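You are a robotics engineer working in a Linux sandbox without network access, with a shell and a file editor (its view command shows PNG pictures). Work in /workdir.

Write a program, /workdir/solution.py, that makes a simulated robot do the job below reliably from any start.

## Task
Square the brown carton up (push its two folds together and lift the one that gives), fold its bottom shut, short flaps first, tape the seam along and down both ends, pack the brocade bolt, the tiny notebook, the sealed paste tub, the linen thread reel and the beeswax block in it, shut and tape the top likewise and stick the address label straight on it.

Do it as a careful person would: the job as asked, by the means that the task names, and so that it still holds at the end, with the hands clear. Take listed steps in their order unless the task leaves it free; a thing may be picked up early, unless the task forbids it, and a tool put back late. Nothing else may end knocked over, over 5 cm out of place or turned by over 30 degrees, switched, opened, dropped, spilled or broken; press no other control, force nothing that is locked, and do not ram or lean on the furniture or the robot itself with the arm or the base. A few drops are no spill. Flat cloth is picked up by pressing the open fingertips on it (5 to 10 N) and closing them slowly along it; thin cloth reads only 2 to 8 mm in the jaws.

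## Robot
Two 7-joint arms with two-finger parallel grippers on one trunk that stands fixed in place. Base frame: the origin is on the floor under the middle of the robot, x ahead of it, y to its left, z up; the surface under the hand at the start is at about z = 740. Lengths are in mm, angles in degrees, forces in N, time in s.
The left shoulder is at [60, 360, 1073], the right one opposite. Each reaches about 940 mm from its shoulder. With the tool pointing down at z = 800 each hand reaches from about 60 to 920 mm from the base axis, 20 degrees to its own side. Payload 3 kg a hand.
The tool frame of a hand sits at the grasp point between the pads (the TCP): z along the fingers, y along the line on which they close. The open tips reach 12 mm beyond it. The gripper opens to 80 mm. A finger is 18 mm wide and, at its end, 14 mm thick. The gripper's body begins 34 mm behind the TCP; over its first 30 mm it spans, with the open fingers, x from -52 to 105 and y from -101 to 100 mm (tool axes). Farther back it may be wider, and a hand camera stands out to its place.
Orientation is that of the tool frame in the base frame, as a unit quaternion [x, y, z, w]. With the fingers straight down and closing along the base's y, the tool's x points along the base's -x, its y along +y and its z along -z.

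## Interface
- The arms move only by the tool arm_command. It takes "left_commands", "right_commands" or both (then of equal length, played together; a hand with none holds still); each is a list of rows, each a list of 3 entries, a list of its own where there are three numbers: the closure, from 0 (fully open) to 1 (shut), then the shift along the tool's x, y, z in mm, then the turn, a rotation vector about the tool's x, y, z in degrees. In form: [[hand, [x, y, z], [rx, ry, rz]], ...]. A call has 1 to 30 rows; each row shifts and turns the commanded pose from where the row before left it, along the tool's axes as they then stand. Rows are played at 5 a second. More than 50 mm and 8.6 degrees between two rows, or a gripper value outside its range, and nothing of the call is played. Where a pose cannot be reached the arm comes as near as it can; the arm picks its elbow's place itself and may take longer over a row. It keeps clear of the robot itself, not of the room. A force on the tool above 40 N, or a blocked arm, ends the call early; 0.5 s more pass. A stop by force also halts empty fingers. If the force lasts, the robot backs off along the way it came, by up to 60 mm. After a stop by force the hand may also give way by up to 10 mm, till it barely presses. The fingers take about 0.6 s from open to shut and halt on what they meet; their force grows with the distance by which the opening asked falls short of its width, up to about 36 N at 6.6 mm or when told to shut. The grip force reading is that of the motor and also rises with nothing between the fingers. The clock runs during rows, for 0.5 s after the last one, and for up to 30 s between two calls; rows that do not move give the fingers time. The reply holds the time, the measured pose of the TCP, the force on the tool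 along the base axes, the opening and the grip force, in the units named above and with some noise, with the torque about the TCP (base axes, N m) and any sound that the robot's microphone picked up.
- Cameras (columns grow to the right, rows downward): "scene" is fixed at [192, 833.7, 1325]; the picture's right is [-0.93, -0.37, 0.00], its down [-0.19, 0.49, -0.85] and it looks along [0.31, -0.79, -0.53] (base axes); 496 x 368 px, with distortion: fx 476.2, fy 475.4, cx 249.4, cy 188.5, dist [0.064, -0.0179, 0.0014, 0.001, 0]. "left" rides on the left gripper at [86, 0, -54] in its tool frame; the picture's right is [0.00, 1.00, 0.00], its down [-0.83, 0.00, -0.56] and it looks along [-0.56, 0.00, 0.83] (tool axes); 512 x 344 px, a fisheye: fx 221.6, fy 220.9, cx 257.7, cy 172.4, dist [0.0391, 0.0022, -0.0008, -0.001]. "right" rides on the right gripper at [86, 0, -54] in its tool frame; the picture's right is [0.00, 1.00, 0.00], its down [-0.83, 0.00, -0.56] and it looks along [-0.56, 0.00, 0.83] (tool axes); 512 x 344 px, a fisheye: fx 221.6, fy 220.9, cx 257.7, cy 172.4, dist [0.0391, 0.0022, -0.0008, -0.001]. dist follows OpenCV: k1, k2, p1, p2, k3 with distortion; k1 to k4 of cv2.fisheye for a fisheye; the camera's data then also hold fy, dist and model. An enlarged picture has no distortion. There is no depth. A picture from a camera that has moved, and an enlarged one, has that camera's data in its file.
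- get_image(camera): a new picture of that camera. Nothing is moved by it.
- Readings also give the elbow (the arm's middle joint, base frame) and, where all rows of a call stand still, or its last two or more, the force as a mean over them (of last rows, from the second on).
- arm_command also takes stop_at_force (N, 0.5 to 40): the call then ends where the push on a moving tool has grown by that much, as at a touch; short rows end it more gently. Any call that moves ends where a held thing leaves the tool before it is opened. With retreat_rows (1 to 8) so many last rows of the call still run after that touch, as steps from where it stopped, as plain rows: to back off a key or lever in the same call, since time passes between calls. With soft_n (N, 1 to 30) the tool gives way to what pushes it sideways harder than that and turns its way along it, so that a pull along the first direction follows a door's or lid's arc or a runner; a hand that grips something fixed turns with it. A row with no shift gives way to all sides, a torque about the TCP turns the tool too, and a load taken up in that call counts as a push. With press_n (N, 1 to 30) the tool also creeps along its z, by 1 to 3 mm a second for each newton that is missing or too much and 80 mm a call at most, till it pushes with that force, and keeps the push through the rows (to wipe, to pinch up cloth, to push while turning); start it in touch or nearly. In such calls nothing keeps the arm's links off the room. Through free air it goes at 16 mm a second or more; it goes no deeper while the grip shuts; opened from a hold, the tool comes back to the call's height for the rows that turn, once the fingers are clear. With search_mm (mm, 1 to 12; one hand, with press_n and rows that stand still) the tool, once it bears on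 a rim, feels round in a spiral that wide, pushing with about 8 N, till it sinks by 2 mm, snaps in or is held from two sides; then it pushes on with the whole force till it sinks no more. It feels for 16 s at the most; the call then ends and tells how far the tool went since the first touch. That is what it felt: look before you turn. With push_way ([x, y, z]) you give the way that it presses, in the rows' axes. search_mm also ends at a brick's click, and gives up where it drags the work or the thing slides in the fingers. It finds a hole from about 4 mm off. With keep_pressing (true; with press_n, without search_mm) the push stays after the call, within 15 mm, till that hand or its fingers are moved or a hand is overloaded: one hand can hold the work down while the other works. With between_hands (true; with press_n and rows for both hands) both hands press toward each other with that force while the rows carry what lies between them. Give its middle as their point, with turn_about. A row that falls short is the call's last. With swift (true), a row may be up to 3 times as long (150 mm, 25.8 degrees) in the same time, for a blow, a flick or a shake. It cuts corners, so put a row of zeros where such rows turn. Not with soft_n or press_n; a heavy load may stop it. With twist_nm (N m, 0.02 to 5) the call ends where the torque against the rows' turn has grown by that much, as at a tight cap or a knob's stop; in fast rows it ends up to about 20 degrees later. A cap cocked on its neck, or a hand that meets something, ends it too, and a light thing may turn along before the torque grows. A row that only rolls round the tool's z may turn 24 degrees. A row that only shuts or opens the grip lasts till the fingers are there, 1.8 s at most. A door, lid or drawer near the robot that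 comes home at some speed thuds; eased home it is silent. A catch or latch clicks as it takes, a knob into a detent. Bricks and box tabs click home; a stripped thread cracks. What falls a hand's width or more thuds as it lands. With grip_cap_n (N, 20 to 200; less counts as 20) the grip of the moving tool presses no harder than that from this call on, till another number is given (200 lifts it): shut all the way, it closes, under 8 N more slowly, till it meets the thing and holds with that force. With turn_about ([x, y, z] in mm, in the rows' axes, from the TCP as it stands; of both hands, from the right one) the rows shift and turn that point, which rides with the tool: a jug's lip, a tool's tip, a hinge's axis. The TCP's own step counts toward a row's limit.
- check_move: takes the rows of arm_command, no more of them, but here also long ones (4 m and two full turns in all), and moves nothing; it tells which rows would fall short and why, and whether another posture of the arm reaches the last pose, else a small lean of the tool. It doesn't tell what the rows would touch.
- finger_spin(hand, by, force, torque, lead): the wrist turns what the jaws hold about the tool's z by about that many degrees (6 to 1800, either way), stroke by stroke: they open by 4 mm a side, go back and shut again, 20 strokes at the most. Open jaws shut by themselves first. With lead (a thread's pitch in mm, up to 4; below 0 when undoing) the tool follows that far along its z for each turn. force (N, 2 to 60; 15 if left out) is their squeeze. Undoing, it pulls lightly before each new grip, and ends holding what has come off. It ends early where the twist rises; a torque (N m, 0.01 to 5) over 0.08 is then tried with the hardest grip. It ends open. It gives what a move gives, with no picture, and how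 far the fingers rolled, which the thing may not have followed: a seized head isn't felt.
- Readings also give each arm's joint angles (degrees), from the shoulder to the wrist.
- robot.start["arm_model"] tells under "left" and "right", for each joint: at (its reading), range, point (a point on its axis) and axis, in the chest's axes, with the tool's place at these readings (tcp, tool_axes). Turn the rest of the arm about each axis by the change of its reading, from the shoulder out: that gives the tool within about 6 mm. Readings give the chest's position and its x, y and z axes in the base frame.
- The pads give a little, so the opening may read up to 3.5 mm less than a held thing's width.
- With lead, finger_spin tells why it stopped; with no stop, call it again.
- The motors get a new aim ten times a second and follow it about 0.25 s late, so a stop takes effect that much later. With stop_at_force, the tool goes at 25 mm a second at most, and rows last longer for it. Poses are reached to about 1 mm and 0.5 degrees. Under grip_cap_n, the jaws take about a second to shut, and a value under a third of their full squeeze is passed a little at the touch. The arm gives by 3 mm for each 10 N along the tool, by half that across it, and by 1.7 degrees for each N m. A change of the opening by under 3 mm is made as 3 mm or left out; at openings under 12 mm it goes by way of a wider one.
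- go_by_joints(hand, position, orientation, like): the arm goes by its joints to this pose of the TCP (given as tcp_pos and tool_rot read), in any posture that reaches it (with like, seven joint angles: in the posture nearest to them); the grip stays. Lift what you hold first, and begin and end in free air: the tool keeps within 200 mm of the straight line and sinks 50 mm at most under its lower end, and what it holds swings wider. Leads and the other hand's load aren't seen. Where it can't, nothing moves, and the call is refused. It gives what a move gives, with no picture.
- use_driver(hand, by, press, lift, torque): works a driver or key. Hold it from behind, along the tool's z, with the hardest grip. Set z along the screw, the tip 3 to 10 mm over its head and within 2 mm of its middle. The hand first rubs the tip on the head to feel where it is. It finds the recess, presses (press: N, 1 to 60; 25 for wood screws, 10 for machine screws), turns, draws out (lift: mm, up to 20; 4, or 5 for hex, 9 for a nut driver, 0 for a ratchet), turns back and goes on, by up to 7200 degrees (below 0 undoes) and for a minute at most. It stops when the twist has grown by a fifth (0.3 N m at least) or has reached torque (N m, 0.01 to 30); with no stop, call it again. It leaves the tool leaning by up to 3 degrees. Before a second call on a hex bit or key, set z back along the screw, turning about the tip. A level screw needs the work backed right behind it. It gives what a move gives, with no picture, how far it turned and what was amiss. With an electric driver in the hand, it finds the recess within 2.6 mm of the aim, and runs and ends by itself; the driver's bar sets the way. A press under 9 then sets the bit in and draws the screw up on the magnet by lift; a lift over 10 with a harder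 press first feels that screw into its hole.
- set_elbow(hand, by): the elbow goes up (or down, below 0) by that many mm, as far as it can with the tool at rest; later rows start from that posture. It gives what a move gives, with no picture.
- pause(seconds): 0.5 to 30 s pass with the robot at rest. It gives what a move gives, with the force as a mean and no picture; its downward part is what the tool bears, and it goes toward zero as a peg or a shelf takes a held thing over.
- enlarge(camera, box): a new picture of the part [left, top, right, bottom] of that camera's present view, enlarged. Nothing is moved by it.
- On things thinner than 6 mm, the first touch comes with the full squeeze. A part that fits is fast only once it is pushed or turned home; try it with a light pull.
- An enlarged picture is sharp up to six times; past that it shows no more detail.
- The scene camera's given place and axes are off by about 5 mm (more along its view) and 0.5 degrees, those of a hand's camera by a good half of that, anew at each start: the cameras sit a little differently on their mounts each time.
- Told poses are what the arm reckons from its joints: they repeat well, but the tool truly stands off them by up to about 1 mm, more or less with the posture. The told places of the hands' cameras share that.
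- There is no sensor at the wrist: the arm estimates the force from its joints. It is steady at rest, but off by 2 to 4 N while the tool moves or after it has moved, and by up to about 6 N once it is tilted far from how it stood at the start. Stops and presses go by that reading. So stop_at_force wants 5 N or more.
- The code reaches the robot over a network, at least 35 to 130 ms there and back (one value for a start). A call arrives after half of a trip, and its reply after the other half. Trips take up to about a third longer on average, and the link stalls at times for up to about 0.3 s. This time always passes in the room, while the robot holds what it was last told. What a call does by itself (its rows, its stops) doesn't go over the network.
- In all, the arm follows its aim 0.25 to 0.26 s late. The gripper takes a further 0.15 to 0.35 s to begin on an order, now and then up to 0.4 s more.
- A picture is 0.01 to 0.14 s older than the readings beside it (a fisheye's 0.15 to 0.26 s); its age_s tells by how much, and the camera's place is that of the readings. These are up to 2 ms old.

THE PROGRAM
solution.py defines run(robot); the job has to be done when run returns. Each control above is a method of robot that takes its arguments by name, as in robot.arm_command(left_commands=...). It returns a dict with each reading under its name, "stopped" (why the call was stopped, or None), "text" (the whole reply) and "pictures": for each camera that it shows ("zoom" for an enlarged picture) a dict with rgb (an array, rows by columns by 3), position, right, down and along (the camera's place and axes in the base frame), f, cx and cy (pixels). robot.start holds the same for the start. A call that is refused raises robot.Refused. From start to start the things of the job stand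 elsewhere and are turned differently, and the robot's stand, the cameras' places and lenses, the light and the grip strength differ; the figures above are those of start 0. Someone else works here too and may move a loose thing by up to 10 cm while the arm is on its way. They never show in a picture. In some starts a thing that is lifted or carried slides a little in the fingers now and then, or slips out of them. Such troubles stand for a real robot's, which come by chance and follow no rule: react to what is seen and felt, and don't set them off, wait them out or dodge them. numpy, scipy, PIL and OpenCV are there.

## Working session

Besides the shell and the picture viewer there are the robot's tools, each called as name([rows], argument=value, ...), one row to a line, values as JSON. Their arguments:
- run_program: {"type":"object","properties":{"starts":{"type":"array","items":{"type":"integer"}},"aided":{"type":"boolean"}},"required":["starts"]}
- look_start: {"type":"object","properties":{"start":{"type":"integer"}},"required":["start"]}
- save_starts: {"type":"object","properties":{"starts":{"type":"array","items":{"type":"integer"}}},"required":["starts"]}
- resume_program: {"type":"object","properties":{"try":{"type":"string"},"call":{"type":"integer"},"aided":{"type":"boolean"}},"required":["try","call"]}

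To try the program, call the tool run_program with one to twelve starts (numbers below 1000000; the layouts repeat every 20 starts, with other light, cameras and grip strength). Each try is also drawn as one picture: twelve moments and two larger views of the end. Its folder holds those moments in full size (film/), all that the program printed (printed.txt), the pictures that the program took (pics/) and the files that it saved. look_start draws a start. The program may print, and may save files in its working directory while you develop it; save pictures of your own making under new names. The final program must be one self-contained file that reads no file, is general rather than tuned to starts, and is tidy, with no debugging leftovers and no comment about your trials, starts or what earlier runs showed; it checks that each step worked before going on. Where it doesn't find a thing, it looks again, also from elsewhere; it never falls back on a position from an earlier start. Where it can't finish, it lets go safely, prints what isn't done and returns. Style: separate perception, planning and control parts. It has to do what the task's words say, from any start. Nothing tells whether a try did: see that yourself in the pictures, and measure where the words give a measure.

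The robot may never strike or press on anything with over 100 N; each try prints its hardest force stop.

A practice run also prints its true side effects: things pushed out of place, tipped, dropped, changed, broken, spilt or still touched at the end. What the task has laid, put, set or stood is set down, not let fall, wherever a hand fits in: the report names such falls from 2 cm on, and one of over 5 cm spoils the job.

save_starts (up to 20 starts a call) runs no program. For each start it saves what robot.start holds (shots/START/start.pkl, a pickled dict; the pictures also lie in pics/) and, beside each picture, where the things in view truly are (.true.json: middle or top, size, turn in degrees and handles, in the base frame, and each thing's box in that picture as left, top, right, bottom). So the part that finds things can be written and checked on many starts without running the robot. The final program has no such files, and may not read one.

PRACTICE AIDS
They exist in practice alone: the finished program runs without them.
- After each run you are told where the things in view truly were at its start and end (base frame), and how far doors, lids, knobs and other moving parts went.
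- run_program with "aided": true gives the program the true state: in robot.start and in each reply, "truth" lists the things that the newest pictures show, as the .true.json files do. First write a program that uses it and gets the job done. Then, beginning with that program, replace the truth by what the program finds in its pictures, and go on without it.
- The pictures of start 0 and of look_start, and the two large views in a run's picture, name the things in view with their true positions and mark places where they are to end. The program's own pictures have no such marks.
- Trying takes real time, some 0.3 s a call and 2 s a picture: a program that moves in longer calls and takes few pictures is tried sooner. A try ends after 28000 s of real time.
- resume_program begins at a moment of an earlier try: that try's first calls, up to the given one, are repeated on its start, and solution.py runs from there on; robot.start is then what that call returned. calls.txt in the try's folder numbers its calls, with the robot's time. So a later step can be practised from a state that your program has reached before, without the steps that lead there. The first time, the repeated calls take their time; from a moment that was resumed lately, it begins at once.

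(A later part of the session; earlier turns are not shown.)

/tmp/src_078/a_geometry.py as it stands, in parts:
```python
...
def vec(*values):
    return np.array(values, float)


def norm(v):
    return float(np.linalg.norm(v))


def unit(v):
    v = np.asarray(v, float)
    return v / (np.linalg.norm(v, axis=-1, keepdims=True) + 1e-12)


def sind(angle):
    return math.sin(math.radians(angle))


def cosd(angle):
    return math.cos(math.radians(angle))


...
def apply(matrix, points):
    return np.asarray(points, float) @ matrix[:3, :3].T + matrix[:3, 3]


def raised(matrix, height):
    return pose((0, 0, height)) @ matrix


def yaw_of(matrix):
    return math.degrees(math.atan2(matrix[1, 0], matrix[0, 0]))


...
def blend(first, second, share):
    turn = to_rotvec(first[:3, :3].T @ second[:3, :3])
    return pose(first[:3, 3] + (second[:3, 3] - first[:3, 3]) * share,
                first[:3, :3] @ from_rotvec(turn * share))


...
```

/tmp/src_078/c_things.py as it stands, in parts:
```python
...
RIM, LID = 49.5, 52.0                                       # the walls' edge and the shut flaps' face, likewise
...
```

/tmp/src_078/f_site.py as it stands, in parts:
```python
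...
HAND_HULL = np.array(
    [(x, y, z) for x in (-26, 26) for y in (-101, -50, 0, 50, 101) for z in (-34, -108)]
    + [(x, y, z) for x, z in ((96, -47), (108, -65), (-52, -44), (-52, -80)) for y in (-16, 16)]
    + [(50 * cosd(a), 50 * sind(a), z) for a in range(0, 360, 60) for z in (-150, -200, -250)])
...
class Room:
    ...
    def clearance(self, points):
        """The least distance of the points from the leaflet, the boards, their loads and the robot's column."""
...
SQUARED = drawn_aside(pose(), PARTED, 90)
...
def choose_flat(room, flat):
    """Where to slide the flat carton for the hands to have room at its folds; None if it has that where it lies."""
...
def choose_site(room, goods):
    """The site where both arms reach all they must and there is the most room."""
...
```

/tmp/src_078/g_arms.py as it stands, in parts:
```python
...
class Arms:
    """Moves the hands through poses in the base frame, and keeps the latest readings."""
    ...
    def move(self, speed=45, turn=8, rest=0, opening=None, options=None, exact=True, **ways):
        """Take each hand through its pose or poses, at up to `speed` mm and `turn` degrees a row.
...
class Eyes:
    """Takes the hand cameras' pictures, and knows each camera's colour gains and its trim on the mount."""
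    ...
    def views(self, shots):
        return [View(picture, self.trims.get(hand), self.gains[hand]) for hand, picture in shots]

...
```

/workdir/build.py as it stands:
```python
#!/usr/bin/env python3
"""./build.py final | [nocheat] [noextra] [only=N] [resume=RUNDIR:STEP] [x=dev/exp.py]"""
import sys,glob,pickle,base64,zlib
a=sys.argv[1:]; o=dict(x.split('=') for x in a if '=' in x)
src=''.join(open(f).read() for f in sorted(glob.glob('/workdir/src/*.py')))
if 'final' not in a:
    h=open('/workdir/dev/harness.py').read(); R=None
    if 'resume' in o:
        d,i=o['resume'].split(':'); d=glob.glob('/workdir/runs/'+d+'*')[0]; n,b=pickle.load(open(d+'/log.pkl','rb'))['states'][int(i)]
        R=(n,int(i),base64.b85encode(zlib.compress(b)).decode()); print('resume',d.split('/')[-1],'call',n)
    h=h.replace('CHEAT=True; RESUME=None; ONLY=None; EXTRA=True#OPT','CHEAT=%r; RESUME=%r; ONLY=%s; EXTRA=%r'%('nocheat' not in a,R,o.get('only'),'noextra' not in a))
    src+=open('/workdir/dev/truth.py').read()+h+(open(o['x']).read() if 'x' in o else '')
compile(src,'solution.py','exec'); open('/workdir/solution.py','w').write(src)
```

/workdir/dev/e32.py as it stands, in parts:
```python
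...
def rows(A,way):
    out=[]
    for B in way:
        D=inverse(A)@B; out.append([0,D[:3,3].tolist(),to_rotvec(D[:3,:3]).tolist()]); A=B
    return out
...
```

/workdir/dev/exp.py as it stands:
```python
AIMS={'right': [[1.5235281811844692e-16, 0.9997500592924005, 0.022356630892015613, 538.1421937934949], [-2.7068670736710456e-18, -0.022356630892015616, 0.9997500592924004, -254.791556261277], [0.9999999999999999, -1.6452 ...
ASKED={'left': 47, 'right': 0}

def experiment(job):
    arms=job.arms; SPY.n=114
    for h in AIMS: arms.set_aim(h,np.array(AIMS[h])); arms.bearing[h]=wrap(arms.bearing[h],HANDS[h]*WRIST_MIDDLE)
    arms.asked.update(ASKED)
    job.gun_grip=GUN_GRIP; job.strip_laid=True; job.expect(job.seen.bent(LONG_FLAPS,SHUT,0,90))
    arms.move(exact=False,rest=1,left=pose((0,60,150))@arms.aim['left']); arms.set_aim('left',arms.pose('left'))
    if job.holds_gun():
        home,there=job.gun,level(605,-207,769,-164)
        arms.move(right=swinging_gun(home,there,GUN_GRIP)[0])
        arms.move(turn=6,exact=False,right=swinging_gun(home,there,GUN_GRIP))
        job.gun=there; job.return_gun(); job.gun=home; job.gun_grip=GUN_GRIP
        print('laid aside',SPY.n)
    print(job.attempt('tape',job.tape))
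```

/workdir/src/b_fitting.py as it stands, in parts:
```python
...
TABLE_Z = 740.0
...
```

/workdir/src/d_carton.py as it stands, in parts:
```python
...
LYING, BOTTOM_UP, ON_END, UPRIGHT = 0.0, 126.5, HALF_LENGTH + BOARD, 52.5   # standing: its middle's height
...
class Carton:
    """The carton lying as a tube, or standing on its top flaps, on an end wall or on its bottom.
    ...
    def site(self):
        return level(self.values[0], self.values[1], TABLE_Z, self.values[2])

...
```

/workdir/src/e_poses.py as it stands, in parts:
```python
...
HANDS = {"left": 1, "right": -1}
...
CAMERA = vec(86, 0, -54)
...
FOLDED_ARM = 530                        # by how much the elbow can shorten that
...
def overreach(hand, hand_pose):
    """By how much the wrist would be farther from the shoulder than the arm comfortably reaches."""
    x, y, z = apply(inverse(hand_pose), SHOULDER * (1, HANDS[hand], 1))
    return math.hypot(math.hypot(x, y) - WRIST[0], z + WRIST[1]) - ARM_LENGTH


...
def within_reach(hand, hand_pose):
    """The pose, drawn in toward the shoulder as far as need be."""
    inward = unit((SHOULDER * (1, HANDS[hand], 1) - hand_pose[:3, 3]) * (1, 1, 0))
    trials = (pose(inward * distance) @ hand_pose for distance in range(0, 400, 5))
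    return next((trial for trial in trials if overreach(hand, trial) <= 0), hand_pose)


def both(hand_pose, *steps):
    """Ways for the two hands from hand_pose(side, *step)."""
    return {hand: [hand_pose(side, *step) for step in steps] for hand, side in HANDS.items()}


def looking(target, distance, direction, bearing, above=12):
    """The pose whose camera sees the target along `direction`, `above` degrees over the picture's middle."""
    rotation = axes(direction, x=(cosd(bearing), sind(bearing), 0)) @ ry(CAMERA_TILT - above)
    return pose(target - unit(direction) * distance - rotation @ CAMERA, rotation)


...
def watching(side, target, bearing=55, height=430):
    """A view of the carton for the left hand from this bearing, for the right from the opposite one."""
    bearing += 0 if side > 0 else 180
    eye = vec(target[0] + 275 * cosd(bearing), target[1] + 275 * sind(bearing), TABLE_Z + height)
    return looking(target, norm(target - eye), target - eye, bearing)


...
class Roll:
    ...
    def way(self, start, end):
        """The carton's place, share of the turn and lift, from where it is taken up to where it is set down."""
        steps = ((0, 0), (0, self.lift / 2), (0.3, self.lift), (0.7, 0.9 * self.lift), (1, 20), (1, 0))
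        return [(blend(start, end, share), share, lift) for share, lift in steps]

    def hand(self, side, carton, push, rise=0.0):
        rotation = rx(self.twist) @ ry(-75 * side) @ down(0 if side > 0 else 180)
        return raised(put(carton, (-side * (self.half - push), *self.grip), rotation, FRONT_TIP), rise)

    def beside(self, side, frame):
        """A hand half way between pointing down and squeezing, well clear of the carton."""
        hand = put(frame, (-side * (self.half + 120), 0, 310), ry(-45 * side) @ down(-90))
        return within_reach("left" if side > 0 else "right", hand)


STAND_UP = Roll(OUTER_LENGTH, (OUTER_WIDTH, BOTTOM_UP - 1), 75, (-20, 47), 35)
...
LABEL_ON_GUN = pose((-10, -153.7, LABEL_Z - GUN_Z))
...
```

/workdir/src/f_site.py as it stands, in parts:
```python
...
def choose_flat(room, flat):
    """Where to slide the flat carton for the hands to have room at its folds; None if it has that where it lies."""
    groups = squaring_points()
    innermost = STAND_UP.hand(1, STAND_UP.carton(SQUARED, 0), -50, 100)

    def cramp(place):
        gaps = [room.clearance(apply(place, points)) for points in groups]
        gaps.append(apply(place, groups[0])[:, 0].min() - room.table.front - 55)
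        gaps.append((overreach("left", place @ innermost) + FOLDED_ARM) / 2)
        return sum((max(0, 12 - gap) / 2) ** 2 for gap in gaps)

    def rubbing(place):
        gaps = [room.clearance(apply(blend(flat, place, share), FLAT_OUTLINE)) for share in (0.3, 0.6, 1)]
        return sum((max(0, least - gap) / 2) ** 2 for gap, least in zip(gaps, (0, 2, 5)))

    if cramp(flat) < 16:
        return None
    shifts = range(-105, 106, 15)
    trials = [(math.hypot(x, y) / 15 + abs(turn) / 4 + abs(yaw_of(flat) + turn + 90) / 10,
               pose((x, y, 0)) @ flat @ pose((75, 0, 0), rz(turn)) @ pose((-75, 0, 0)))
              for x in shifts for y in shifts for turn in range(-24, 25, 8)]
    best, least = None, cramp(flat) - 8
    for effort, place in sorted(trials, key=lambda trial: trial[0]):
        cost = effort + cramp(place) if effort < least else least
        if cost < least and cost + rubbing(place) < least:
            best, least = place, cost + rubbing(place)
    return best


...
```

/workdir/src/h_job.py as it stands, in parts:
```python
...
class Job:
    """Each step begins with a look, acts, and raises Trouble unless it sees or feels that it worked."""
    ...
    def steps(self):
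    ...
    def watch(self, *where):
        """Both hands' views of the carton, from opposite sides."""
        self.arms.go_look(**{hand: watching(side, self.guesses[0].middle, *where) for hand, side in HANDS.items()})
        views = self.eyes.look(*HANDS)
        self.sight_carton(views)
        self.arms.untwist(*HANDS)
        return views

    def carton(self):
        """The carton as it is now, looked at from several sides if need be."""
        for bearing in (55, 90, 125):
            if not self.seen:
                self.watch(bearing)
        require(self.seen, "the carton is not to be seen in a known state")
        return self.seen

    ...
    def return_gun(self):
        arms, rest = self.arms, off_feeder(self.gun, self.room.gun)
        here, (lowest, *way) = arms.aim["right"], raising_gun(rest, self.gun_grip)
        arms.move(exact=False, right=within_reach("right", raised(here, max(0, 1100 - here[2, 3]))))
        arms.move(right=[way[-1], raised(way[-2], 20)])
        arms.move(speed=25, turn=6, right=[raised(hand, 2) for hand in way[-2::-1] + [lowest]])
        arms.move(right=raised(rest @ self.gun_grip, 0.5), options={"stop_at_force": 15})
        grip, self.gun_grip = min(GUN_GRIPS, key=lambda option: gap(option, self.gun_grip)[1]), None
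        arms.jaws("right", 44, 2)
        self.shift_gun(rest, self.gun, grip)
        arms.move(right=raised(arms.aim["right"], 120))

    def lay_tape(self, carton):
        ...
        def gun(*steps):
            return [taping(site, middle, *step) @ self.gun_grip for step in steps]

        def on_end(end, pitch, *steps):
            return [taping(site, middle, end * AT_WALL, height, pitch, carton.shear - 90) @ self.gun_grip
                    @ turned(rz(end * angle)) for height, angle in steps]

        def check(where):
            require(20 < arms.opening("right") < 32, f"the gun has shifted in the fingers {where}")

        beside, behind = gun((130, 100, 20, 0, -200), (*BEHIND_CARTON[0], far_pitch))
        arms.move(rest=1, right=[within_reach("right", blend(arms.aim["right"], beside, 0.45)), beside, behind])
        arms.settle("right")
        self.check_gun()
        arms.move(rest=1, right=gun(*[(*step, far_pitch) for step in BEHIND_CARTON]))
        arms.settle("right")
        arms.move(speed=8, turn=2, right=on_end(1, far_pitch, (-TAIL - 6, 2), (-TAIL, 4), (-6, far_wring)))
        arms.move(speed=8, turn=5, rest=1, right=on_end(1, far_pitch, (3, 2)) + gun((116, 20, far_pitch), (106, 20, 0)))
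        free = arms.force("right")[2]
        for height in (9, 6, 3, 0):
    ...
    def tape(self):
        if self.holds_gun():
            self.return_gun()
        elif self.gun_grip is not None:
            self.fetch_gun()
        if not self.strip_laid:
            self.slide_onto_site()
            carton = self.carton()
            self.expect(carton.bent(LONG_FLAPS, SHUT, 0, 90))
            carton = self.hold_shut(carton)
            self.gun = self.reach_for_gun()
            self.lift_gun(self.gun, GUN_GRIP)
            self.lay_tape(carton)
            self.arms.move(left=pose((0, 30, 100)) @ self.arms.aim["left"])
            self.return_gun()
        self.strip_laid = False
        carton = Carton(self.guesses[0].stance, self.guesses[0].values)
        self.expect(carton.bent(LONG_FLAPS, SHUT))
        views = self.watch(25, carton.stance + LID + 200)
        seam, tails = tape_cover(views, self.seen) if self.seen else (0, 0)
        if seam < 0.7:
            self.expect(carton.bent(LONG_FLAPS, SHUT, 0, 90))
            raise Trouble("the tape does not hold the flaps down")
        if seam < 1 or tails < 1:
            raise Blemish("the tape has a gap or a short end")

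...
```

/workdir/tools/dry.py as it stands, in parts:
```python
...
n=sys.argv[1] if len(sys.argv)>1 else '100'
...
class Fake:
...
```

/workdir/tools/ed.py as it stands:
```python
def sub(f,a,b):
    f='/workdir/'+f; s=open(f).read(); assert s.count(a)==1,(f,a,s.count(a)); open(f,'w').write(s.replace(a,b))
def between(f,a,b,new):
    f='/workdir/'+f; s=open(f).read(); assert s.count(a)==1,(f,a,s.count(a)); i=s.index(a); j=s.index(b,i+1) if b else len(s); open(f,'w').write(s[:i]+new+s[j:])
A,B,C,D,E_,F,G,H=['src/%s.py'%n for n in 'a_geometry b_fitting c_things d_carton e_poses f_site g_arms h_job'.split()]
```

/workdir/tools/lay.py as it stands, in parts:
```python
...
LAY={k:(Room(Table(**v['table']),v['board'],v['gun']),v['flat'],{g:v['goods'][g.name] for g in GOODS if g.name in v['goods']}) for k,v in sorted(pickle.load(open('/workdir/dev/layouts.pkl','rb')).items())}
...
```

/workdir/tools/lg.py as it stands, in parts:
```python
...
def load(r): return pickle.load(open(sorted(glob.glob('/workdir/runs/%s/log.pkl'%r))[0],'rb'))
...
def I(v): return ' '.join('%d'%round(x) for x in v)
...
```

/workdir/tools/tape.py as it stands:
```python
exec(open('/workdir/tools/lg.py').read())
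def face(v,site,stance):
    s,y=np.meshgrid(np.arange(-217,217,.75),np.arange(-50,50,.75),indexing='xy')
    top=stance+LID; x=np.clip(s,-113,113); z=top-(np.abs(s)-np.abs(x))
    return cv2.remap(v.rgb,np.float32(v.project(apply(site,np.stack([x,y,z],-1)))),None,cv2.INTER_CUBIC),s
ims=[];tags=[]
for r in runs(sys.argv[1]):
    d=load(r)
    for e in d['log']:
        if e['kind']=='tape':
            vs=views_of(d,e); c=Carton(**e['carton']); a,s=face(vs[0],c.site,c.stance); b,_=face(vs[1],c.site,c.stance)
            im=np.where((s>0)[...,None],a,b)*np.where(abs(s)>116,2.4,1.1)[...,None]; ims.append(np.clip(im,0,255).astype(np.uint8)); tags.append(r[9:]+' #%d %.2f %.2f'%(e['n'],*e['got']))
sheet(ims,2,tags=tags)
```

View /workdir/runs/079_start305/film.png

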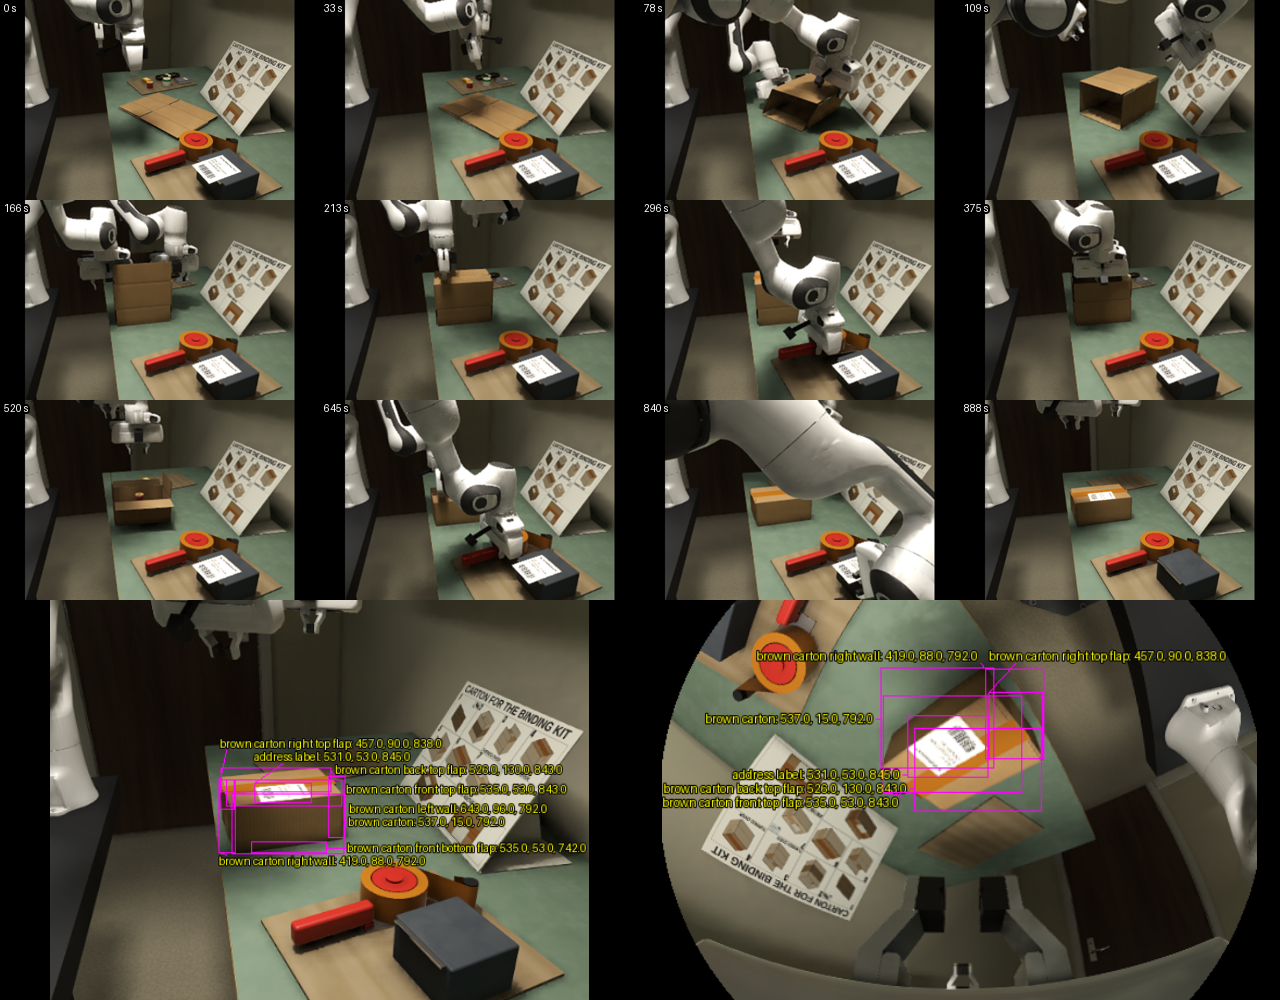

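run_program(starts=[309,329], aided=true)

```text
start 309: the program ran to its end; ended at 586 s after 258 calls; force stops 0; side effects: none; picture: runs/080_start309/film.png
truly, at the start (base frame, mm): brown carton middle [670.0, 23.0, 742.0], turned -83.0 degrees; brocade bolt middle [714.0, 277.0, 758.0], turned 146.0 degrees; brown carton inside top [626.0, 18.0, 818.0], turned -83.0 degrees; tiny notebook middle [610.0, 297.0, 755.0], turned 140.0 degrees; sealed paste tub middle [672.0, 382.0, 765.0], turned 144.0 degrees; linen thread reel middle [729.0, 470.0, 765.0], turned 144.0 degrees; beeswax block middle [791.0, 394.0, 756.0], turned 152.0 degrees; address label middle [748.0, -477.0, 821.0], turned -93.0 degrees; brown carton right bottom flap middle [609.0, -171.0, 744.0], turned to -0.0 degrees (shut 90.0, open 0.0); brown carton back bottom flap middle [601.0, -137.0, 751.0], turned to 0.0 degrees (shut 90.0, open 0.0); brown carton right wall middle [693.0, -161.0, 744.0], turned to 2.0 degrees (shut 90.0, open 0.0); brown carton back wall middle [689.0, -126.0, 751.0], turned to 178.0 degrees (shut 90.0, open 0.0); red tape gun middle [767.0, -324.0, 775.0], turned -3.0 degrees; brown carton right top flap middle [778.0, -150.0, 744.0], turned to -0.0 degrees (shut 90.0, open 0.0); brown carton back top flap middle [777.0, -115.0, 751.0], turned to 0.0 degrees (shut 90.0, open 0.0); goods board middle [715.0, 356.0, 743.0], turned 144.0 degrees
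truly, at the end (base frame, mm): brown carton middle [591.0, -37.0, 866.0], turned -11.0 degrees; brocade bolt middle [712.0, 281.0, 758.0], turned 146.0 degrees; brown carton inside top [607.0, 38.0, 911.0], turned -11.0 degrees; tiny notebook middle [609.0, 300.0, 755.0], turned 140.0 degrees; sealed paste tub middle [671.0, 385.0, 765.0], turned 144.0 degrees; beeswax block middle [791.0, 396.0, 756.0], turned 152.0 degrees; address label middle [748.0, -477.0, 821.0], turned -93.0 degrees; brown carton left bottom flap middle [537.0, 51.0, 912.0], turned to 91.4 degrees (shut 90.0, open 0.0); brown carton front bottom flap middle [599.0, 0.0, 917.0], turned to 90.3 degrees (shut 90.0, open 0.0); brown carton back bottom flap middle [621.0, 75.0, 917.0], turned to 90.5 degrees (shut 90.0, open 0.0); brown carton left wall middle [500.0, 60.0, 866.0], turned to 87.4 degrees (shut 90.0, open 0.0); brown carton right bottom flap middle [683.0, 25.0, 909.0], turned to 96.6 degrees (shut 90.0, open 0.0); brown carton back wall middle [628.0, 112.0, 866.0], turned to 92.6 degrees (shut 90.0, open 0.0); brown carton right wall middle [719.0, 16.0, 866.0], turned to 87.4 degrees (shut 90.0, open 0.0); brown carton left top flap middle [500.0, 60.0, 782.0], turned to -0.1 degrees (shut 90.0, open 0.0); red tape gun middle [779.0, -325.0, 775.0], turned -3.0 degrees
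truly, parts that move: brown carton right bottom flap turns from 90 (shut) to 0 (open) degrees: -0 at the start, -0 to 162.8 on the way, 96.6 at the end; brown carton back bottom flap turns from 90 (shut) to 0 (open) degrees: 0 at the start, 0 to 90.5 on the way, 90.5 at the end; brown carton right wall turns from 90 (shut) to 0 (open) degrees: 2 at the start, 2 to 131 on the way, 87.4 at the end; brown carton back wall turns from 90 (shut) to 0 (open) degrees: 178 at the start, 49 to 178 on the way, 92.6 at the end; brown carton right top flap turns from 90 (shut) to 0 (open) degrees: -0 at the start, -0 to -0 on the way, 0 at the end; brown carton back top flap turns from 90 (shut) to 0 (open) degrees: 0 at the start, -0.3 to 1.7 on the way, -0.2 at the end; brown carton left wall turns from 90 (shut) to 0 (open) degrees: 2 at the start, 2 to 96 on the way, 87.4 at the end; brown carton front bottom flap turns from 90 (shut) to 0 (open) degrees: 0 at the start, 0 to 90.4 on the way, 90.3 at the end
  #90 carton off [  0   0   0   0  20   5 -18  11] 0.64
  #96 carton off [ 0  0  0  0  0  5  0 12] 0.92
  #139 tape cover (np.float64(1.0), np.float64(0.75))
Trouble while trying to tape its bottom: the tape has a gap or a short end
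   (call 139)
Trouble while trying to tape its bottom: the right hand fell short
   (call 161)
  #178 carton off [  0   0   0   0 -15   5 -16  11] 0.79
  #188 handle [-0.   2.3  0.9 -0.  -0.3  0.1]
Trouble while trying to tape its bottom: stopped in row 7 (right hand): the held thing left the tool; the commanded pose is now the measured one
   (call 195)
  #201 carton off [  0   1   0  -1 -16   5 -13  11] 0.76
Trouble while trying to tape its bottom: the right hand fell short
   (call 242)
FAILED step 5 tape its bottom
clock 586 real 704

start 329: the program ran to its end; ended at 611 s after 263 calls; force stops 0; side effects: none; picture: runs/080_start329/film.png
truly, at the start (base frame, mm): brown carton middle [670.0, 23.0, 742.0], turned -83.0 degrees; brocade bolt middle [714.0, 277.0, 758.0], turned 146.0 degrees; brown carton inside top [626.0, 18.0, 818.0], turned -83.0 degrees; tiny notebook middle [610.0, 297.0, 755.0], turned 140.0 degrees; sealed paste tub middle [672.0, 382.0, 765.0], turned 144.0 degrees; linen thread reel middle [729.0, 470.0, 765.0], turned 144.0 degrees; beeswax block middle [791.0, 394.0, 756.0], turned 152.0 degrees; address label middle [748.0, -477.0, 821.0], turned -93.0 degrees; brown carton back bottom flap middle [601.0, -137.0, 751.0], turned to 0.0 degrees (shut 90.0, open 0.0); brown carton right bottom flap middle [609.0, -171.0, 744.0], turned to -0.0 degrees (shut 90.0, open 0.0); brown carton back wall middle [689.0, -126.0, 751.0], turned to 178.0 degrees (shut 90.0, open 0.0); brown carton right wall middle [693.0, -161.0, 744.0], turned to 2.0 degrees (shut 90.0, open 0.0); brown carton back top flap middle [777.0, -115.0, 751.0], turned to 0.0 degrees (shut 90.0, open 0.0); brown carton front bottom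 flap middle [582.0, 12.0, 742.0], turned to 0.0 degrees (shut 90.0, open 0.0); brown carton right top flap middle [778.0, -150.0, 744.0], turned to -0.0 degrees (shut 90.0, open 0.0); goods board middle [715.0, 356.0, 743.0], turned 144.0 degrees
truly, at the end (base frame, mm): brown carton middle [592.0, -15.0, 866.0], turned -11.0 degrees; brocade bolt middle [714.0, 277.0, 758.0], turned 146.0 degrees; brown carton inside top [607.0, 60.0, 911.0], turned -11.0 degrees; tiny notebook middle [610.0, 297.0, 755.0], turned 140.0 degrees; sealed paste tub middle [672.0, 382.0, 765.0], turned 144.0 degrees; linen thread reel middle [729.0, 470.0, 765.0], turned 144.0 degrees; beeswax block middle [791.0, 394.0, 756.0], turned 152.0 degrees; address label middle [748.0, -477.0, 821.0], turned -93.0 degrees; brown carton left bottom flap middle [537.0, 72.0, 912.0], turned to 91.5 degrees (shut 90.0, open 0.0); brown carton front bottom flap middle [599.0, 22.0, 917.0], turned to 90.3 degrees (shut 90.0, open 0.0); brown carton back bottom flap middle [621.0, 97.0, 917.0], turned to 90.5 degrees (shut 90.0, open 0.0); brown carton left wall middle [500.0, 81.0, 866.0], turned to 87.4 degrees (shut 90.0, open 0.0); brown carton right bottom flap middle [683.0, 47.0, 909.0], turned to 96.5 degrees (shut 90.0, open 0.0); brown carton back wall middle [628.0, 134.0, 866.0], turned to 92.6 degrees (shut 90.0, open 0.0); brown carton right wall middle [720.0, 38.0, 866.0], turned to 87.4 degrees (shut 90.0, open 0.0); brown carton left top flap middle [500.0, 81.0, 782.0], turned to 0.0 degrees (shut 90.0, open 0.0)
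truly, parts that move: brown carton back bottom flap turns from 90 (shut) to 0 (open) degrees: 0 at the start, -1 to 90.6 on the way, 90.5 at the end; brown carton right bottom flap turns from 90 (shut) to 0 (open) degrees: -0 at the start, -0 to 162.7 on the way, 96.5 at the end; brown carton back wall turns from 90 (shut) to 0 (open) degrees: 178 at the start, 47.9 to 178 on the way, 92.6 at the end; brown carton right wall turns from 90 (shut) to 0 (open) degrees: 2 at the start, 2 to 132.1 on the way, 87.4 at the end; brown carton back top flap turns from 90 (shut) to 0 (open) degrees: 0 at the start, 0 to 1.9 on the way, 1 at the end; brown carton front bottom flap turns from 90 (shut) to 0 (open) degrees: 0 at the start, -1.2 to 90.6 on the way, 90.3 at the end; brown carton right top flap turns from 90 (shut) to 0 (open) degrees: -0 at the start, -0 to -0 on the way, 0 at the end; brown carton left wall turns from 90 (shut) to 0 (open) degrees: 2 at the start, 2 to 97.9 on the way, 87.4 at the end
  #77 carton off [  0  -1   0   0 -20   4 -19   4] 0.58
  #83 carton off [ 0 -1  0  0  0  7  0 12] 0.96
Trouble while trying to tape its bottom: stopped in row 11 (right hand): the held thing left the tool; the commanded pose is now the measured one
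   (call 94)
  #100 carton off [ 0 -1  0  0  0  7 -1 13] 0.88
  #172 tape cover (np.float64(1.0), np.float64(0.75))
Trouble while trying to tape its bottom: the tape has a gap or a short end
   (call 172)
  #225 tape cover (np.float64(1.0), np.float64(0.5))
Trouble while trying to tape its bottom: the tape has a gap or a short end
   (call 225)
Trouble while trying to tape its bottom: the right hand fell short
   (call 247)
FAILED step 5 tape its bottom
clock 611 real 743
```

```bash
cd /workdir; python3 tools/lg.py 080_start309 100 118 rq | grep R | cut -c1-130; python3 tools/lg.py 080_start309 157 161 rq | grep R | cut -c1-130;  python3 tools/lg.py 080_start309 193 195 rq | grep R | cut -c1-130; echo; python3 tools/lg.py 080_start329 88 94 rq | grep R | cut -c1-130; python3 tools/tape.py '080_*'
```

```text
#101 t249 |R 735 -340 787 e(0 0 0;0) F(0 0 1) o43.8 q[8 45 -7 96 8 39 0] 
#102 t251 |R 735 -340 787 e(0 0 0;0) F(-1 0 4) o22.0 q[8 45 -7 96 8 39 0] 
#103 t252 |R 737 -310 787 e(0 1 0;0) F(-1 0 0) o22.0 q[10 45 -7 95 7 40 3] 
#104 t254 |R 737 -310 788 e(0 1 0;0) F(0 0 0) o43.8 q[10 45 -7 95 7 40 3] 
#105 t255 |R 736 -311 775 e(0 0 0;0) F(0 0 2) o43.8 q[10 47 -7 95 7 39 3] 
#106 t257 |R 736 -310 775 e(0 1 0;0) F(1 -1 1) o22.0 q[10 47 -7 95 7 39 3] 
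#107 t261 |R 671 -311 1013 e(-1 0 -1;0) F(-1 2 -4) o22.0 q[6 46 -5 56 7 117 5] 
#108 t267 |R 865 -15 1082 e(0 0 -1;1) F(4 -1 -2) o22.0 q[-4 63 39 53 67 53 96] 
#110 t269 |R 844 -11 990 e(-1 0 0;0) F(5 -2 -2) o22.0 q[-7 67 40 61 70 52 85] 
#111 t272 |R 835 -16 1052 e(2 -3 0;2) F(11 -4 -5) o25.2 q[-10 58 42 69 75 48 94] heard: rip
#112 t276 |R 744 10 1112 e(0 0 0;0) F(4 -2 -4) o22.0 q[-20 42 52 91 83 45 52] heard: rip
#113 t277 |R 743 11 1107 e(0 0 7;0) F(6 -2 9) o22.0 q[-20 43 52 91 83 45 51] 
#114 t279 |R 719 16 1107 e(0 1 7;0) F(7 -2 11) o22.0 q[-23 41 55 96 86 43 48] heard: rip
#117 t290 |R 497 62 1111 e(1 0 6;1) F(6 -1 14) o22.0 q[-54 11 90 133 122 51 18] heard: rip, rip, rip
#118 t296 |R 343 93 1024 e(0 -1 1;0) F(4 0 -3) o22.0 q[-66 7 115 151 146 60 -50] 
#157 t379 |R 745 -312 787 e(0 0 0;0) F(0 0 0) o43.8 q[5 46 -1 93 1 41 6] 
#158 t380 |R 745 -310 775 e(0 1 0;0) F(0 1 1) o43.8 q[5 48 -1 92 1 40 7] 
#159 t382 |R 745 -311 776 e(0 0 1;0) F(-1 1 2) o22.0 q[5 48 -1 92 1 40 6] 
#160 t386 |R 676 -312 1014 e(0 0 0;0) F(-1 1 -4) o22.0 q[2 48 1 53 4 119 7] 
#161 t388 |R 679 -297 1036 e(-188 -285 -46;103) F(1 2 -2) o22.0 q[-3 63 8 27 14 135 26] 
#193 t452 |R 746 -311 774 e(-1 0 -1;0) F(1 0 2) o43.8 q[11 48 -8 92 8 41 2] 
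#194 t454 |R 746 -311 775 e(-1 0 0;0) F(1 0 3) o22.0 q[11 48 -8 92 8 40 2] 
#195 t457 |R 713 -310 850 e(40 2 -164;14) F(0 0 2) o0.0 q[8 51 -7 72 8 84 3] 

#88 t236 |R 735 -342 787 e(0 0 0;0) F(1 0 -2) o43.6 q[10 45 -10 96 10 40 -2] 
#89 t238 |R 735 -342 787 e(0 -1 0;0) F(0 1 -1) o21.9 q[10 45 -10 96 10 39 -2] 
#90 t240 |R 737 -311 788 e(0 0 1;0) F(0 -1 0) o21.9 q[12 46 -9 95 10 40 1] 
#91 t241 |R 736 -312 788 e(0 0 1;0) F(0 -1 -2) o43.9 q[12 46 -9 95 10 40 1] 
#92 t242 |R 737 -312 775 e(0 0 0;0) F(0 0 0) o43.9 q[12 47 -9 94 10 40 1] 
#93 t244 |R 737 -312 775 e(0 -1 0;0) F(0 0 1) o22.1 q[12 47 -9 94 10 40 1] 
#94 t247 |R 692 -311 889 e(20 1 -125;0) F(-1 0 -1) o0.0 q[7 58 -7 54 9 108 4] 
```

View /tmp/m.png

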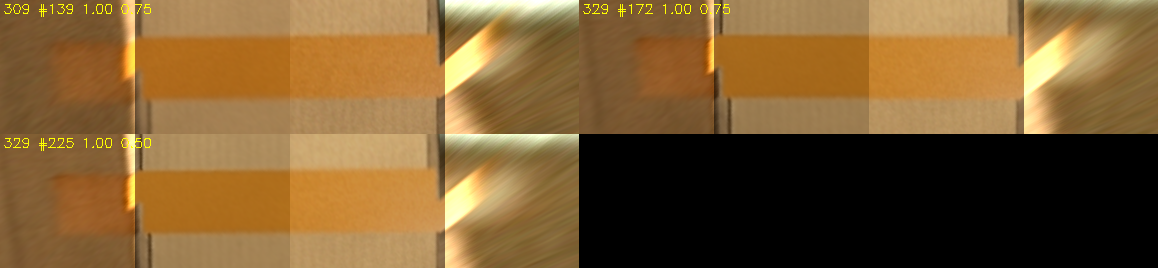

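```bash
cd /workdir; cat > /tmp/t.py <<'E'
exec(open('tools/lg.py').read())
for x,y,yaw in ((445,60,4),(500,0,0),(536,40,-1),(530,105,0),(606,42,-11),(615,60,-11)):
  for st in (BOTTOM_UP,UPRIGHT):
    c=Carton(st,vec(x,y,yaw,88,90,90,90,90)); wall=apply(c.site,(113,0,st+LID-25)); n=c.site[:3,0]; o='%d %d %.0f:'%(x,y,st)
    t=c.middle; eye=vec(t[0]+275*cosd(25),t[1]+275*sind(25),TABLE_Z+st+LID+200)
    for above in (12,0,-10,-20):
        h=looking(t,norm(t-eye),t-eye,25,above); ov=overreach('left',h); cam=apply(within_reach('left',h),CAMERA); dv=cam-wall
        o+='  | a%d ov%.0f angle %.0f d%.0f'%(above,ov,math.degrees(math.asin(n@unit(dv))),norm(dv))
    print(o,' w55 ov%.0f'%overreach('left',watching(1,t)))
E
python3 /tmp/t.py; cat tools/dry20.py | head -60
```

```text
445 60 126:  | a12 ov-81 angle 30 d285  | a0 ov-115 angle 30 d285  | a-10 ov-143 angle 30 d285  | a-20 ov-169 angle 30 d285  w55 ov-171
445 60 52:  | a12 ov-106 angle 30 d285  | a0 ov-140 angle 30 d285  | a-10 ov-166 angle 30 d285  | a-20 ov-190 angle 30 d285  w55 ov-182
500 0 126:  | a12 ov-16 angle 28 d288  | a0 ov-48 angle 28 d288  | a-10 ov-74 angle 28 d288  | a-20 ov-98 angle 28 d288  w55 ov-115
500 0 52:  | a12 ov-39 angle 28 d288  | a0 ov-70 angle 28 d288  | a-10 ov-95 angle 28 d288  | a-20 ov-116 angle 28 d288  w55 ov-123
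536 40 126:  | a12 ov5 angle 26 d286  | a0 ov-29 angle 28 d288  | a-10 ov-57 angle 28 d288  | a-20 ov-82 angle 28 d288  w55 ov-90
536 40 52:  | a12 ov-17 angle 28 d288  | a0 ov-51 angle 28 d288  | a-10 ov-77 angle 28 d288  | a-20 ov-100 angle 28 d288  w55 ov-100
530 105 126:  | a12 ov-13 angle 28 d288  | a0 ov-50 angle 28 d288  | a-10 ov-80 angle 28 d288  | a-20 ov-108 angle 28 d288  w55 ov-102
530 105 52:  | a12 ov-36 angle 28 d288  | a0 ov-73 angle 28 d288  | a-10 ov-101 angle 28 d288  | a-20 ov-126 angle 28 d288  w55 ov-114
606 42 126:  | a12 ov69 angle 7 d286  | a0 ov34 angle 14 d289  | a-10 ov6 angle 20 d295  | a-20 ov-20 angle 22 d298  w55 ov-28
606 42 52:  | a12 ov49 angle 11 d287  | a0 ov14 angle 19 d294  | a-10 ov-12 angle 22 d298  | a-20 ov-36 angle 22 d298  w55 ov-39
615 60 126:  | a12 ov73 angle 6 d284  | a0 ov37 angle 14 d288  | a-10 ov9 angle 20 d295  | a-20 ov-17 angle 22 d298  w55 ov-22
615 60 52:  | a12 ov53 angle 11 d286  | a0 ov18 angle 18 d292  | a-10 ov-9 angle 22 d298  | a-20 ov-33 angle 22 d298  w55 ov-33
"""kinematic dry run over the 20 layouts: worst overreach and hull clearance per step"""
exec(open('/workdir/tools/lg.py').read()); exec(open('/workdir/tools/lay.py').read())
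_s=open('/workdir/tools/dry.py').read(); d=pickle.load(open('/workdir/runs/051_start100/views.pkl','rb'))
exec(_s[_s.index('class Fake'):_s.index('def tframe')])
Eyes.look=lambda s,*h:[]; tape_cover=lambda *a:(1,1); find_label=lambda v,near,*a,**k: near; follow_handle=lambda v,g: g; follow_good=lambda v,g,f,*a: f; follow_held_label=lambda *a: None
_play=Arms.play; W=[]
def play(s,rows,*a):
    for h,ps in rows.items():
        for p in ps: W.append((overreach(h,p),room.clearance(apply(p,HAND_HULL)),h,sys._getframe(2).f_code.co_name,p))
    return _play(s,rows,*a)
Arms.play=play
for k in ([int(a) for a in sys.argv[1:]] or LAY):
    room,flat,goods=LAY[k]; job=Job(Fake()); job.room=room; job.gun=room.gun; job.label=room.gun@LABEL_ON_GUN; job.goods=dict(goods); job.site=choose_site(room,goods)
    job.seen=Carton(LYING,vec(*flat[:4],0,0,0,0)); job.guesses=[job.seen]
    find_gun=lambda *a,**k: room.gun; find_good=lambda v,g,*a,**k: goods.get(g)
    o='%d: '%k
    for i,(name,step) in list(enumerate(job.steps()))[1:]:
        W.clear(); step()
        w=max(W,key=lambda w:w[0]); c=min(W,key=lambda w:w[1])
        if w[0]>8: o+='[%d reach %.0f %s %s] '%(i,w[0],w[2][0],I(w[4][:3,3]))
        if c[1]<0 and 'pack' not in name and 'label' not in name and 'tape' not in name: o+='[%d hull %.0f %s %s] '%(i,c[1],c[2][0],I(c[4][:3,3]))
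    print(o)
```

```bash
cd /workdir; cat > /tmp/e.py <<'E'
exec(open('tools/ed.py').read())
sub(E_,'''    return looking(target, norm(target - eye), target - eye, bearing)
''','''    views = [looking(target, norm(target - eye), target - eye, bearing, above) for above in (12, 1, -10)]
    return next((view for view in views if overreach("left" if side > 0 else "right", view) < 10), views[-1])
''')
sub(E_,'''def both(hand_pose''','''def way_within_reach(hand, start, end):
    """The way from one pose to another, bowed in toward the shoulder where need be."""
    return [within_reach(hand, blend(start, end, share)) for share in (0.15, 0.3, 0.5, 0.7, 0.85)] + [end]


def both(hand_pose''')
sub(H,'''right=[within_reach("right", blend(arms.aim["right"], beside, 0.45)), beside, behind])''','''right=way_within_reach("right", arms.aim["right"], beside) + [behind])''')
sub(H,'''        arms.move(right=[way[-1], raised(way[-2], 20)])''','''        arms.move(right=way_within_reach("right", arms.aim["right"], way[-1]) + [raised(way[-2], 20)])''')
sub(H,'self.watch(25, carton.stance + LID + 200)','self.watch(yaw_of(carton.site) + 25, carton.stance + LID + 190)')
E
cat > tools/dry20.py <<'E'
"""kinematic dry run over the 20 layouts: worst overreach and hull clearance per step"""
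exec(open('/workdir/tools/lg.py').read()); exec(open('/workdir/tools/lay.py').read())
_s=open('/workdir/tools/dry.py').read(); d=pickle.load(open('/workdir/runs/051_start100/views.pkl','rb'))
exec(_s[_s.index('class Fake'):_s.index('def tframe')])
Eyes.look=lambda s,*h:[]; tape_cover=lambda *a:(1,1); find_label=lambda v,near,*a,**k: near; follow_handle=lambda v,g: g; follow_good=lambda v,g,f,*a: f; follow_held_label=lambda *a: None
_play=Arms.play; W=[]
def play(s,rows,*a):
    f=sys._getframe(1)
    while not isinstance(f.f_locals.get('self'),Job): f=f.f_back
    for h,ps in rows.items():
        for p in ps: W.append((overreach(h,p),room.clearance(apply(p,HAND_HULL)),h,f.f_code.co_name,p))
    return _play(s,rows,*a)
Arms.play=play
for k in ([int(a) for a in sys.argv[1:]] or LAY):
    room,flat,goods=LAY[k]; job=Job(Fake()); job.room=room; job.gun=room.gun; job.label=room.gun@LABEL_ON_GUN; job.goods=dict(goods); job.site=choose_site(room,goods)
    job.seen=Carton(LYING,vec(*flat[:4],0,0,0,0)); job.guesses=[job.seen]
    find_gun=lambda *a,**k: room.gun; find_good=lambda v,g,*a,**k: goods.get(g)
    o='%d (front %.0f site %s): '%(k,room.table.front,I(job.site[:2,3]))
    for i,(name,step) in list(enumerate(job.steps()))[1:]:
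        W.clear(); step()
        for fn in dict.fromkeys(w[3] for w in W):
            w=max((w for w in W if w[3]==fn),key=lambda w:w[0])
            if w[0]>4: o+='[%d %s reach %.0f %s %s] '%(i,fn,w[0],w[2][0],I(w[4][:3,3]))
        c=min(W,key=lambda w:w[1])
        if c[1]<0 and 'pack' not in name and 'label' not in name and 'tape' not in name: o+='[%d hull %.0f %s %s] '%(i,c[1],c[2][0],I(c[4][:3,3]))
    print(o)
E
python3 tools/dry20.py 9; python3 /tmp/e.py; time python3 tools/dry20.py
```

```text
9 (front 502 site 602 48): [5 lay_tape reach 20 r 680 -289 1045] [7 hull -3 l 664 146 817] [15 lay_tape reach 19 r 682 -289 1030] 
0 (front 301 site 464 23): 
1 (front 400 site 532 31): 
2 (front 349 site 497 92): [2 hull -1 r 539 -50 882] 
3 (front 301 site 440 133): 
4 (front 301 site 504 -8): [7 hull -1 l 548 99 817] 
5 (front 400 site 532 87): [2 carry reach 17 r 700 -47 996] 
6 (front 349 site 481 56): 
7 (front 400 site 524 4): 
8 (front 400 site 508 45): 
9 (front 502 site 602 48): [7 hull -3 l 664 146 817] 
10 (front 250 site 440 61): 
11 (front 400 site 532 103): 
12 (front 250 site 440 45): [7 hull -1 l 476 155 817] 
13 (front 301 site 440 77): 
14 (front 400 site 532 -9): 
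15 (front 349 site 497 36): 
16 (front 400 site 516 72): 
17 (front 349 site 505 -9): 
18 (front 298 site 480 81): 
19 (front 298 site 456 95): 
real	0m37.581s
user	0m37.726s
sys	0m0.044s
```

```bash
cd /workdir; cat > /tmp/t.py <<'E'
import sys; sys.argv=['x','5']
s=open('tools/dry20.py').read().replace("for i,(name,step) in list(enumerate(job.steps()))[1:]:","for i,(name,step) in list(enumerate(job.steps()))[1:3]:")
exec(s)
print(I(flat), I(job.guesses[0].values))
print(' '.join('%s:%.0f'%(I(w[4][:3,3]).replace(' ',','),w[0]) for w in W if w[2]=='right' and w[0]>-12))
f=Carton(LYING,vec(*flat[:4],0,0,0,0)).site; e=choose_flat(room,f); print(None if e is None else (I(e[:3,3]),yaw_of(e)))
E
python3 /tmp/t.py; python3 tools/lg.py 070_start225 43 56 rq | grep R | cut -c1-100
```

```text
5 (front 400 site 532 87): [2 carry reach 17 r 700 -47 996] 
608 148 -60 2 532 87 -90 83 0 0 0 0
691,-78,1062:-7 696,-79,1060:-1 696,-79,1054:-2 696,-79,1050:-3 696,-76,1045:0 697,-71,1037:6 698,-65,1027:11 699,-59,1017:15 699,-53,1006:17 700,-47,996:17 701,-40,986:16 702,-34,975:14 703,-29,966:10 703,-25,960:8 699,-22,937:7 695,-17,907:7 691,-14,884:7 689,-11,868:8 687,-10,860:9 687,-10,860:9 681,-4,860:4 675,2,860:-0 669,8,860:-5 664,12,860:-8 664,12,860:-8 664,12,860:-8 664,12,876:-11
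('577 120 740', -43.99999999999999)
#44 t128 |R 576 -144 1049 e(0 -1 -1;0) F(-2 0 3) o30.5 q[32 4 -22 122 54 65 -27] 
#45 t132 |R 548 -69 860 e(0 -1 0;0) F(-1 0 4) o30.5 q[28 32 -15 126 102 80 -11] 
#46 t134 |R 546 -41 860 e(2 -5 0;1) F(1 -10 4) o30.8 q[30 32 -13 125 106 77 -11] 
#47 t138 |R 575 -41 902 e(1 -5 0;1) F(-1 -8 2) o30.5 q[26 35 -14 113 92 88 88] 
#48 t139 |R 576 -41 883 e(2 -4 1;1) F(-1 -7 6) o30.5 q[26 38 -14 112 92 88 87] 
#49 t145 |R 531 -146 1050 e(-1 0 0;0) F(-1 0 0) o30.5 q[28 -6 -14 135 55 54 -22] 
#50 t150 |R 431 -56 1149 e(-1 1 0;0) F(1 1 0) o30.5 q[34 -25 4 138 10 48 -23] 
#53 t155 |R 458 87 975 e(1 0 1;0) F(-1 2 2) o40.5 q[39 15 10 114 -4 51 -39] 
#54 t156 |R 458 87 975 e(0 0 0;0) F(-1 2 2) o3.2 q[39 15 10 114 -4 51 -39] 
#55 t161 |R 531 10 975 e(0 0 1;0) F(-1 1 1) o3.2 q[24 15 15 114 -5 51 -137] 
#56 t162 |R 531 10 974 e(0 0 0;0) F(-1 0 1) o30.2 q[24 15 15 114 -5 51 -137] 
```

```bash
cd /workdir; cat > /tmp/t.py <<'E'
exec(open('tools/lg.py').read()); exec(open('tools/lay.py').read())
rng=np.random.default_rng(1)
for k,(room,flat,goods) in LAY.items():
    o='%d %s:'%(k,I(flat[:3]))
    for j in range(3):
        f=Carton(LYING,vec(*(flat[:3]+rng.normal(0,1,3)*(2,2,.5)*(j>0)),2,0,0,0,0)).site; e=choose_flat(room,f); p=f if e is None else e
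        ov=[overreach(h,p@STAND_UP.hand(s,STAND_UP.carton(SQUARED,0),-28)) for h,s in HANDS.items()]
        o+=' | %s ov %s'%('-' if e is None else I([*(e[:2,3]-f[:2,3]),yaw_of(e)]),I(ov))
    print(o)
E
cat > /tmp/e.py <<'E'
exec(open('tools/ed.py').read())
sub(F,'''    innermost = STAND_UP.hand(1, STAND_UP.carton(SQUARED, 0), -50, 100)
''','''    beside = {hand: STAND_UP.hand(side, STAND_UP.carton(SQUARED, 0), -50, 100) for hand, side in HANDS.items()}
''')
sub(F,'''        gaps.append((overreach("left", place @ innermost) + FOLDED_ARM) / 2)
''','''        gaps.append((overreach("left", place @ beside["left"]) + FOLDED_ARM) / 2)
        gaps.append(-overreach("right", place @ beside["right"]) / 2)
''')
E
python3 /tmp/t.py > /tmp/a.txt; python3 /tmp/e.py; python3 /tmp/t.py > /tmp/b.txt; cat /tmp/b.txt; diff /tmp/a.txt /tmp/b.txt | grep '<'
```

```text
0 464 8 -73: | - ov -426 -277 | - ov -429 -278 | - ov -428 -277
1 637 66 -69: | -85 20 -85 ov -333 -274 | -85 20 -85 ov -333 -277 | -85 20 -85 ov -331 -274
2 487 177 -93: | - ov -343 -355 | - ov -346 -353 | - ov -349 -362
3 515 154 -93: | 10 29 -101 ov -268 -352 | 10 29 -101 ov -264 -351 | 10 29 -101 ov -266 -348
4 466 -34 -89: | -90 30 -89 ov -454 -459 | -90 30 -89 ov -452 -460 | -90 30 -89 ov -453 -459
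5 608 148 -60: | -75 -5 -84 ov -352 -278 | -75 -5 -84 ov -351 -276 | -75 -5 -84 ov -352 -281
6 559 60 -101: | -70 31 -93 ov -355 -381 | -75 30 -101 ov -321 -426 | -85 31 -93 ov -367 -397
7 601 32 -84: | 1 27 -108 ov -177 -361 | 16 26 -109 ov -158 -350 | 16 27 -108 ov -161 -347
8 559 102 -85: | -15 6 -61 ov -415 -119 | -15 6 -62 ov -412 -122 | -15 6 -61 ov -416 -116
9 671 22 -83: | -80 31 -91 ov -268 -279 | -80 31 -91 ov -265 -279 | -80 31 -91 ov -269 -277
10 434 43 -70: | 30 15 -70 ov -451 -261 | 15 0 -72 ov -456 -283 | 15 0 -71 ov -456 -280
11 588 203 -86: | - ov -278 -226 | - ov -281 -222 | - ov -274 -230
12 484 31 -99: | -45 30 -99 ov -373 -461 | -45 30 -99 ov -374 -459 | -45 30 -100 ov -371 -463
13 538 124 -106: | -5 -19 -114 ov -208 -417 | 10 -19 -115 ov -185 -407 | 19 -24 -123 ov -141 -405
14 612 36 -122: | 30 0 -122 ov -63 -377 | 30 0 -122 ov -66 -378 | 30 0 -122 ov -64 -378
15 541 63 -100: | 15 15 -100 ov -258 -362 | 0 30 -101 ov -269 -375 | 15 15 -100 ov -255 -360
16 620 74 -71: | -85 4 -87 ov -339 -305 | -84 4 -88 ov -336 -308 | -84 19 -88 ov -335 -305
17 500 23 -74: | -50 2 -82 ov -424 -352 | -35 17 -83 ov -414 -348 | -50 2 -82 ov -425 -353
18 538 144 -101: | - ov -263 -362 | - ov -262 -359 | - ov -264 -363
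19 502 87 -100: | -15 15 -100 ov -323 -414 | 0 15 -100 ov -311 -405 | 0 15 -99 ov -314 -400
< 5 608 148 -60: | -31 -28 -44 ov -402 35 | -24 -21 -52 ov -397 -9 | -32 -28 -44 ov -404 31
```

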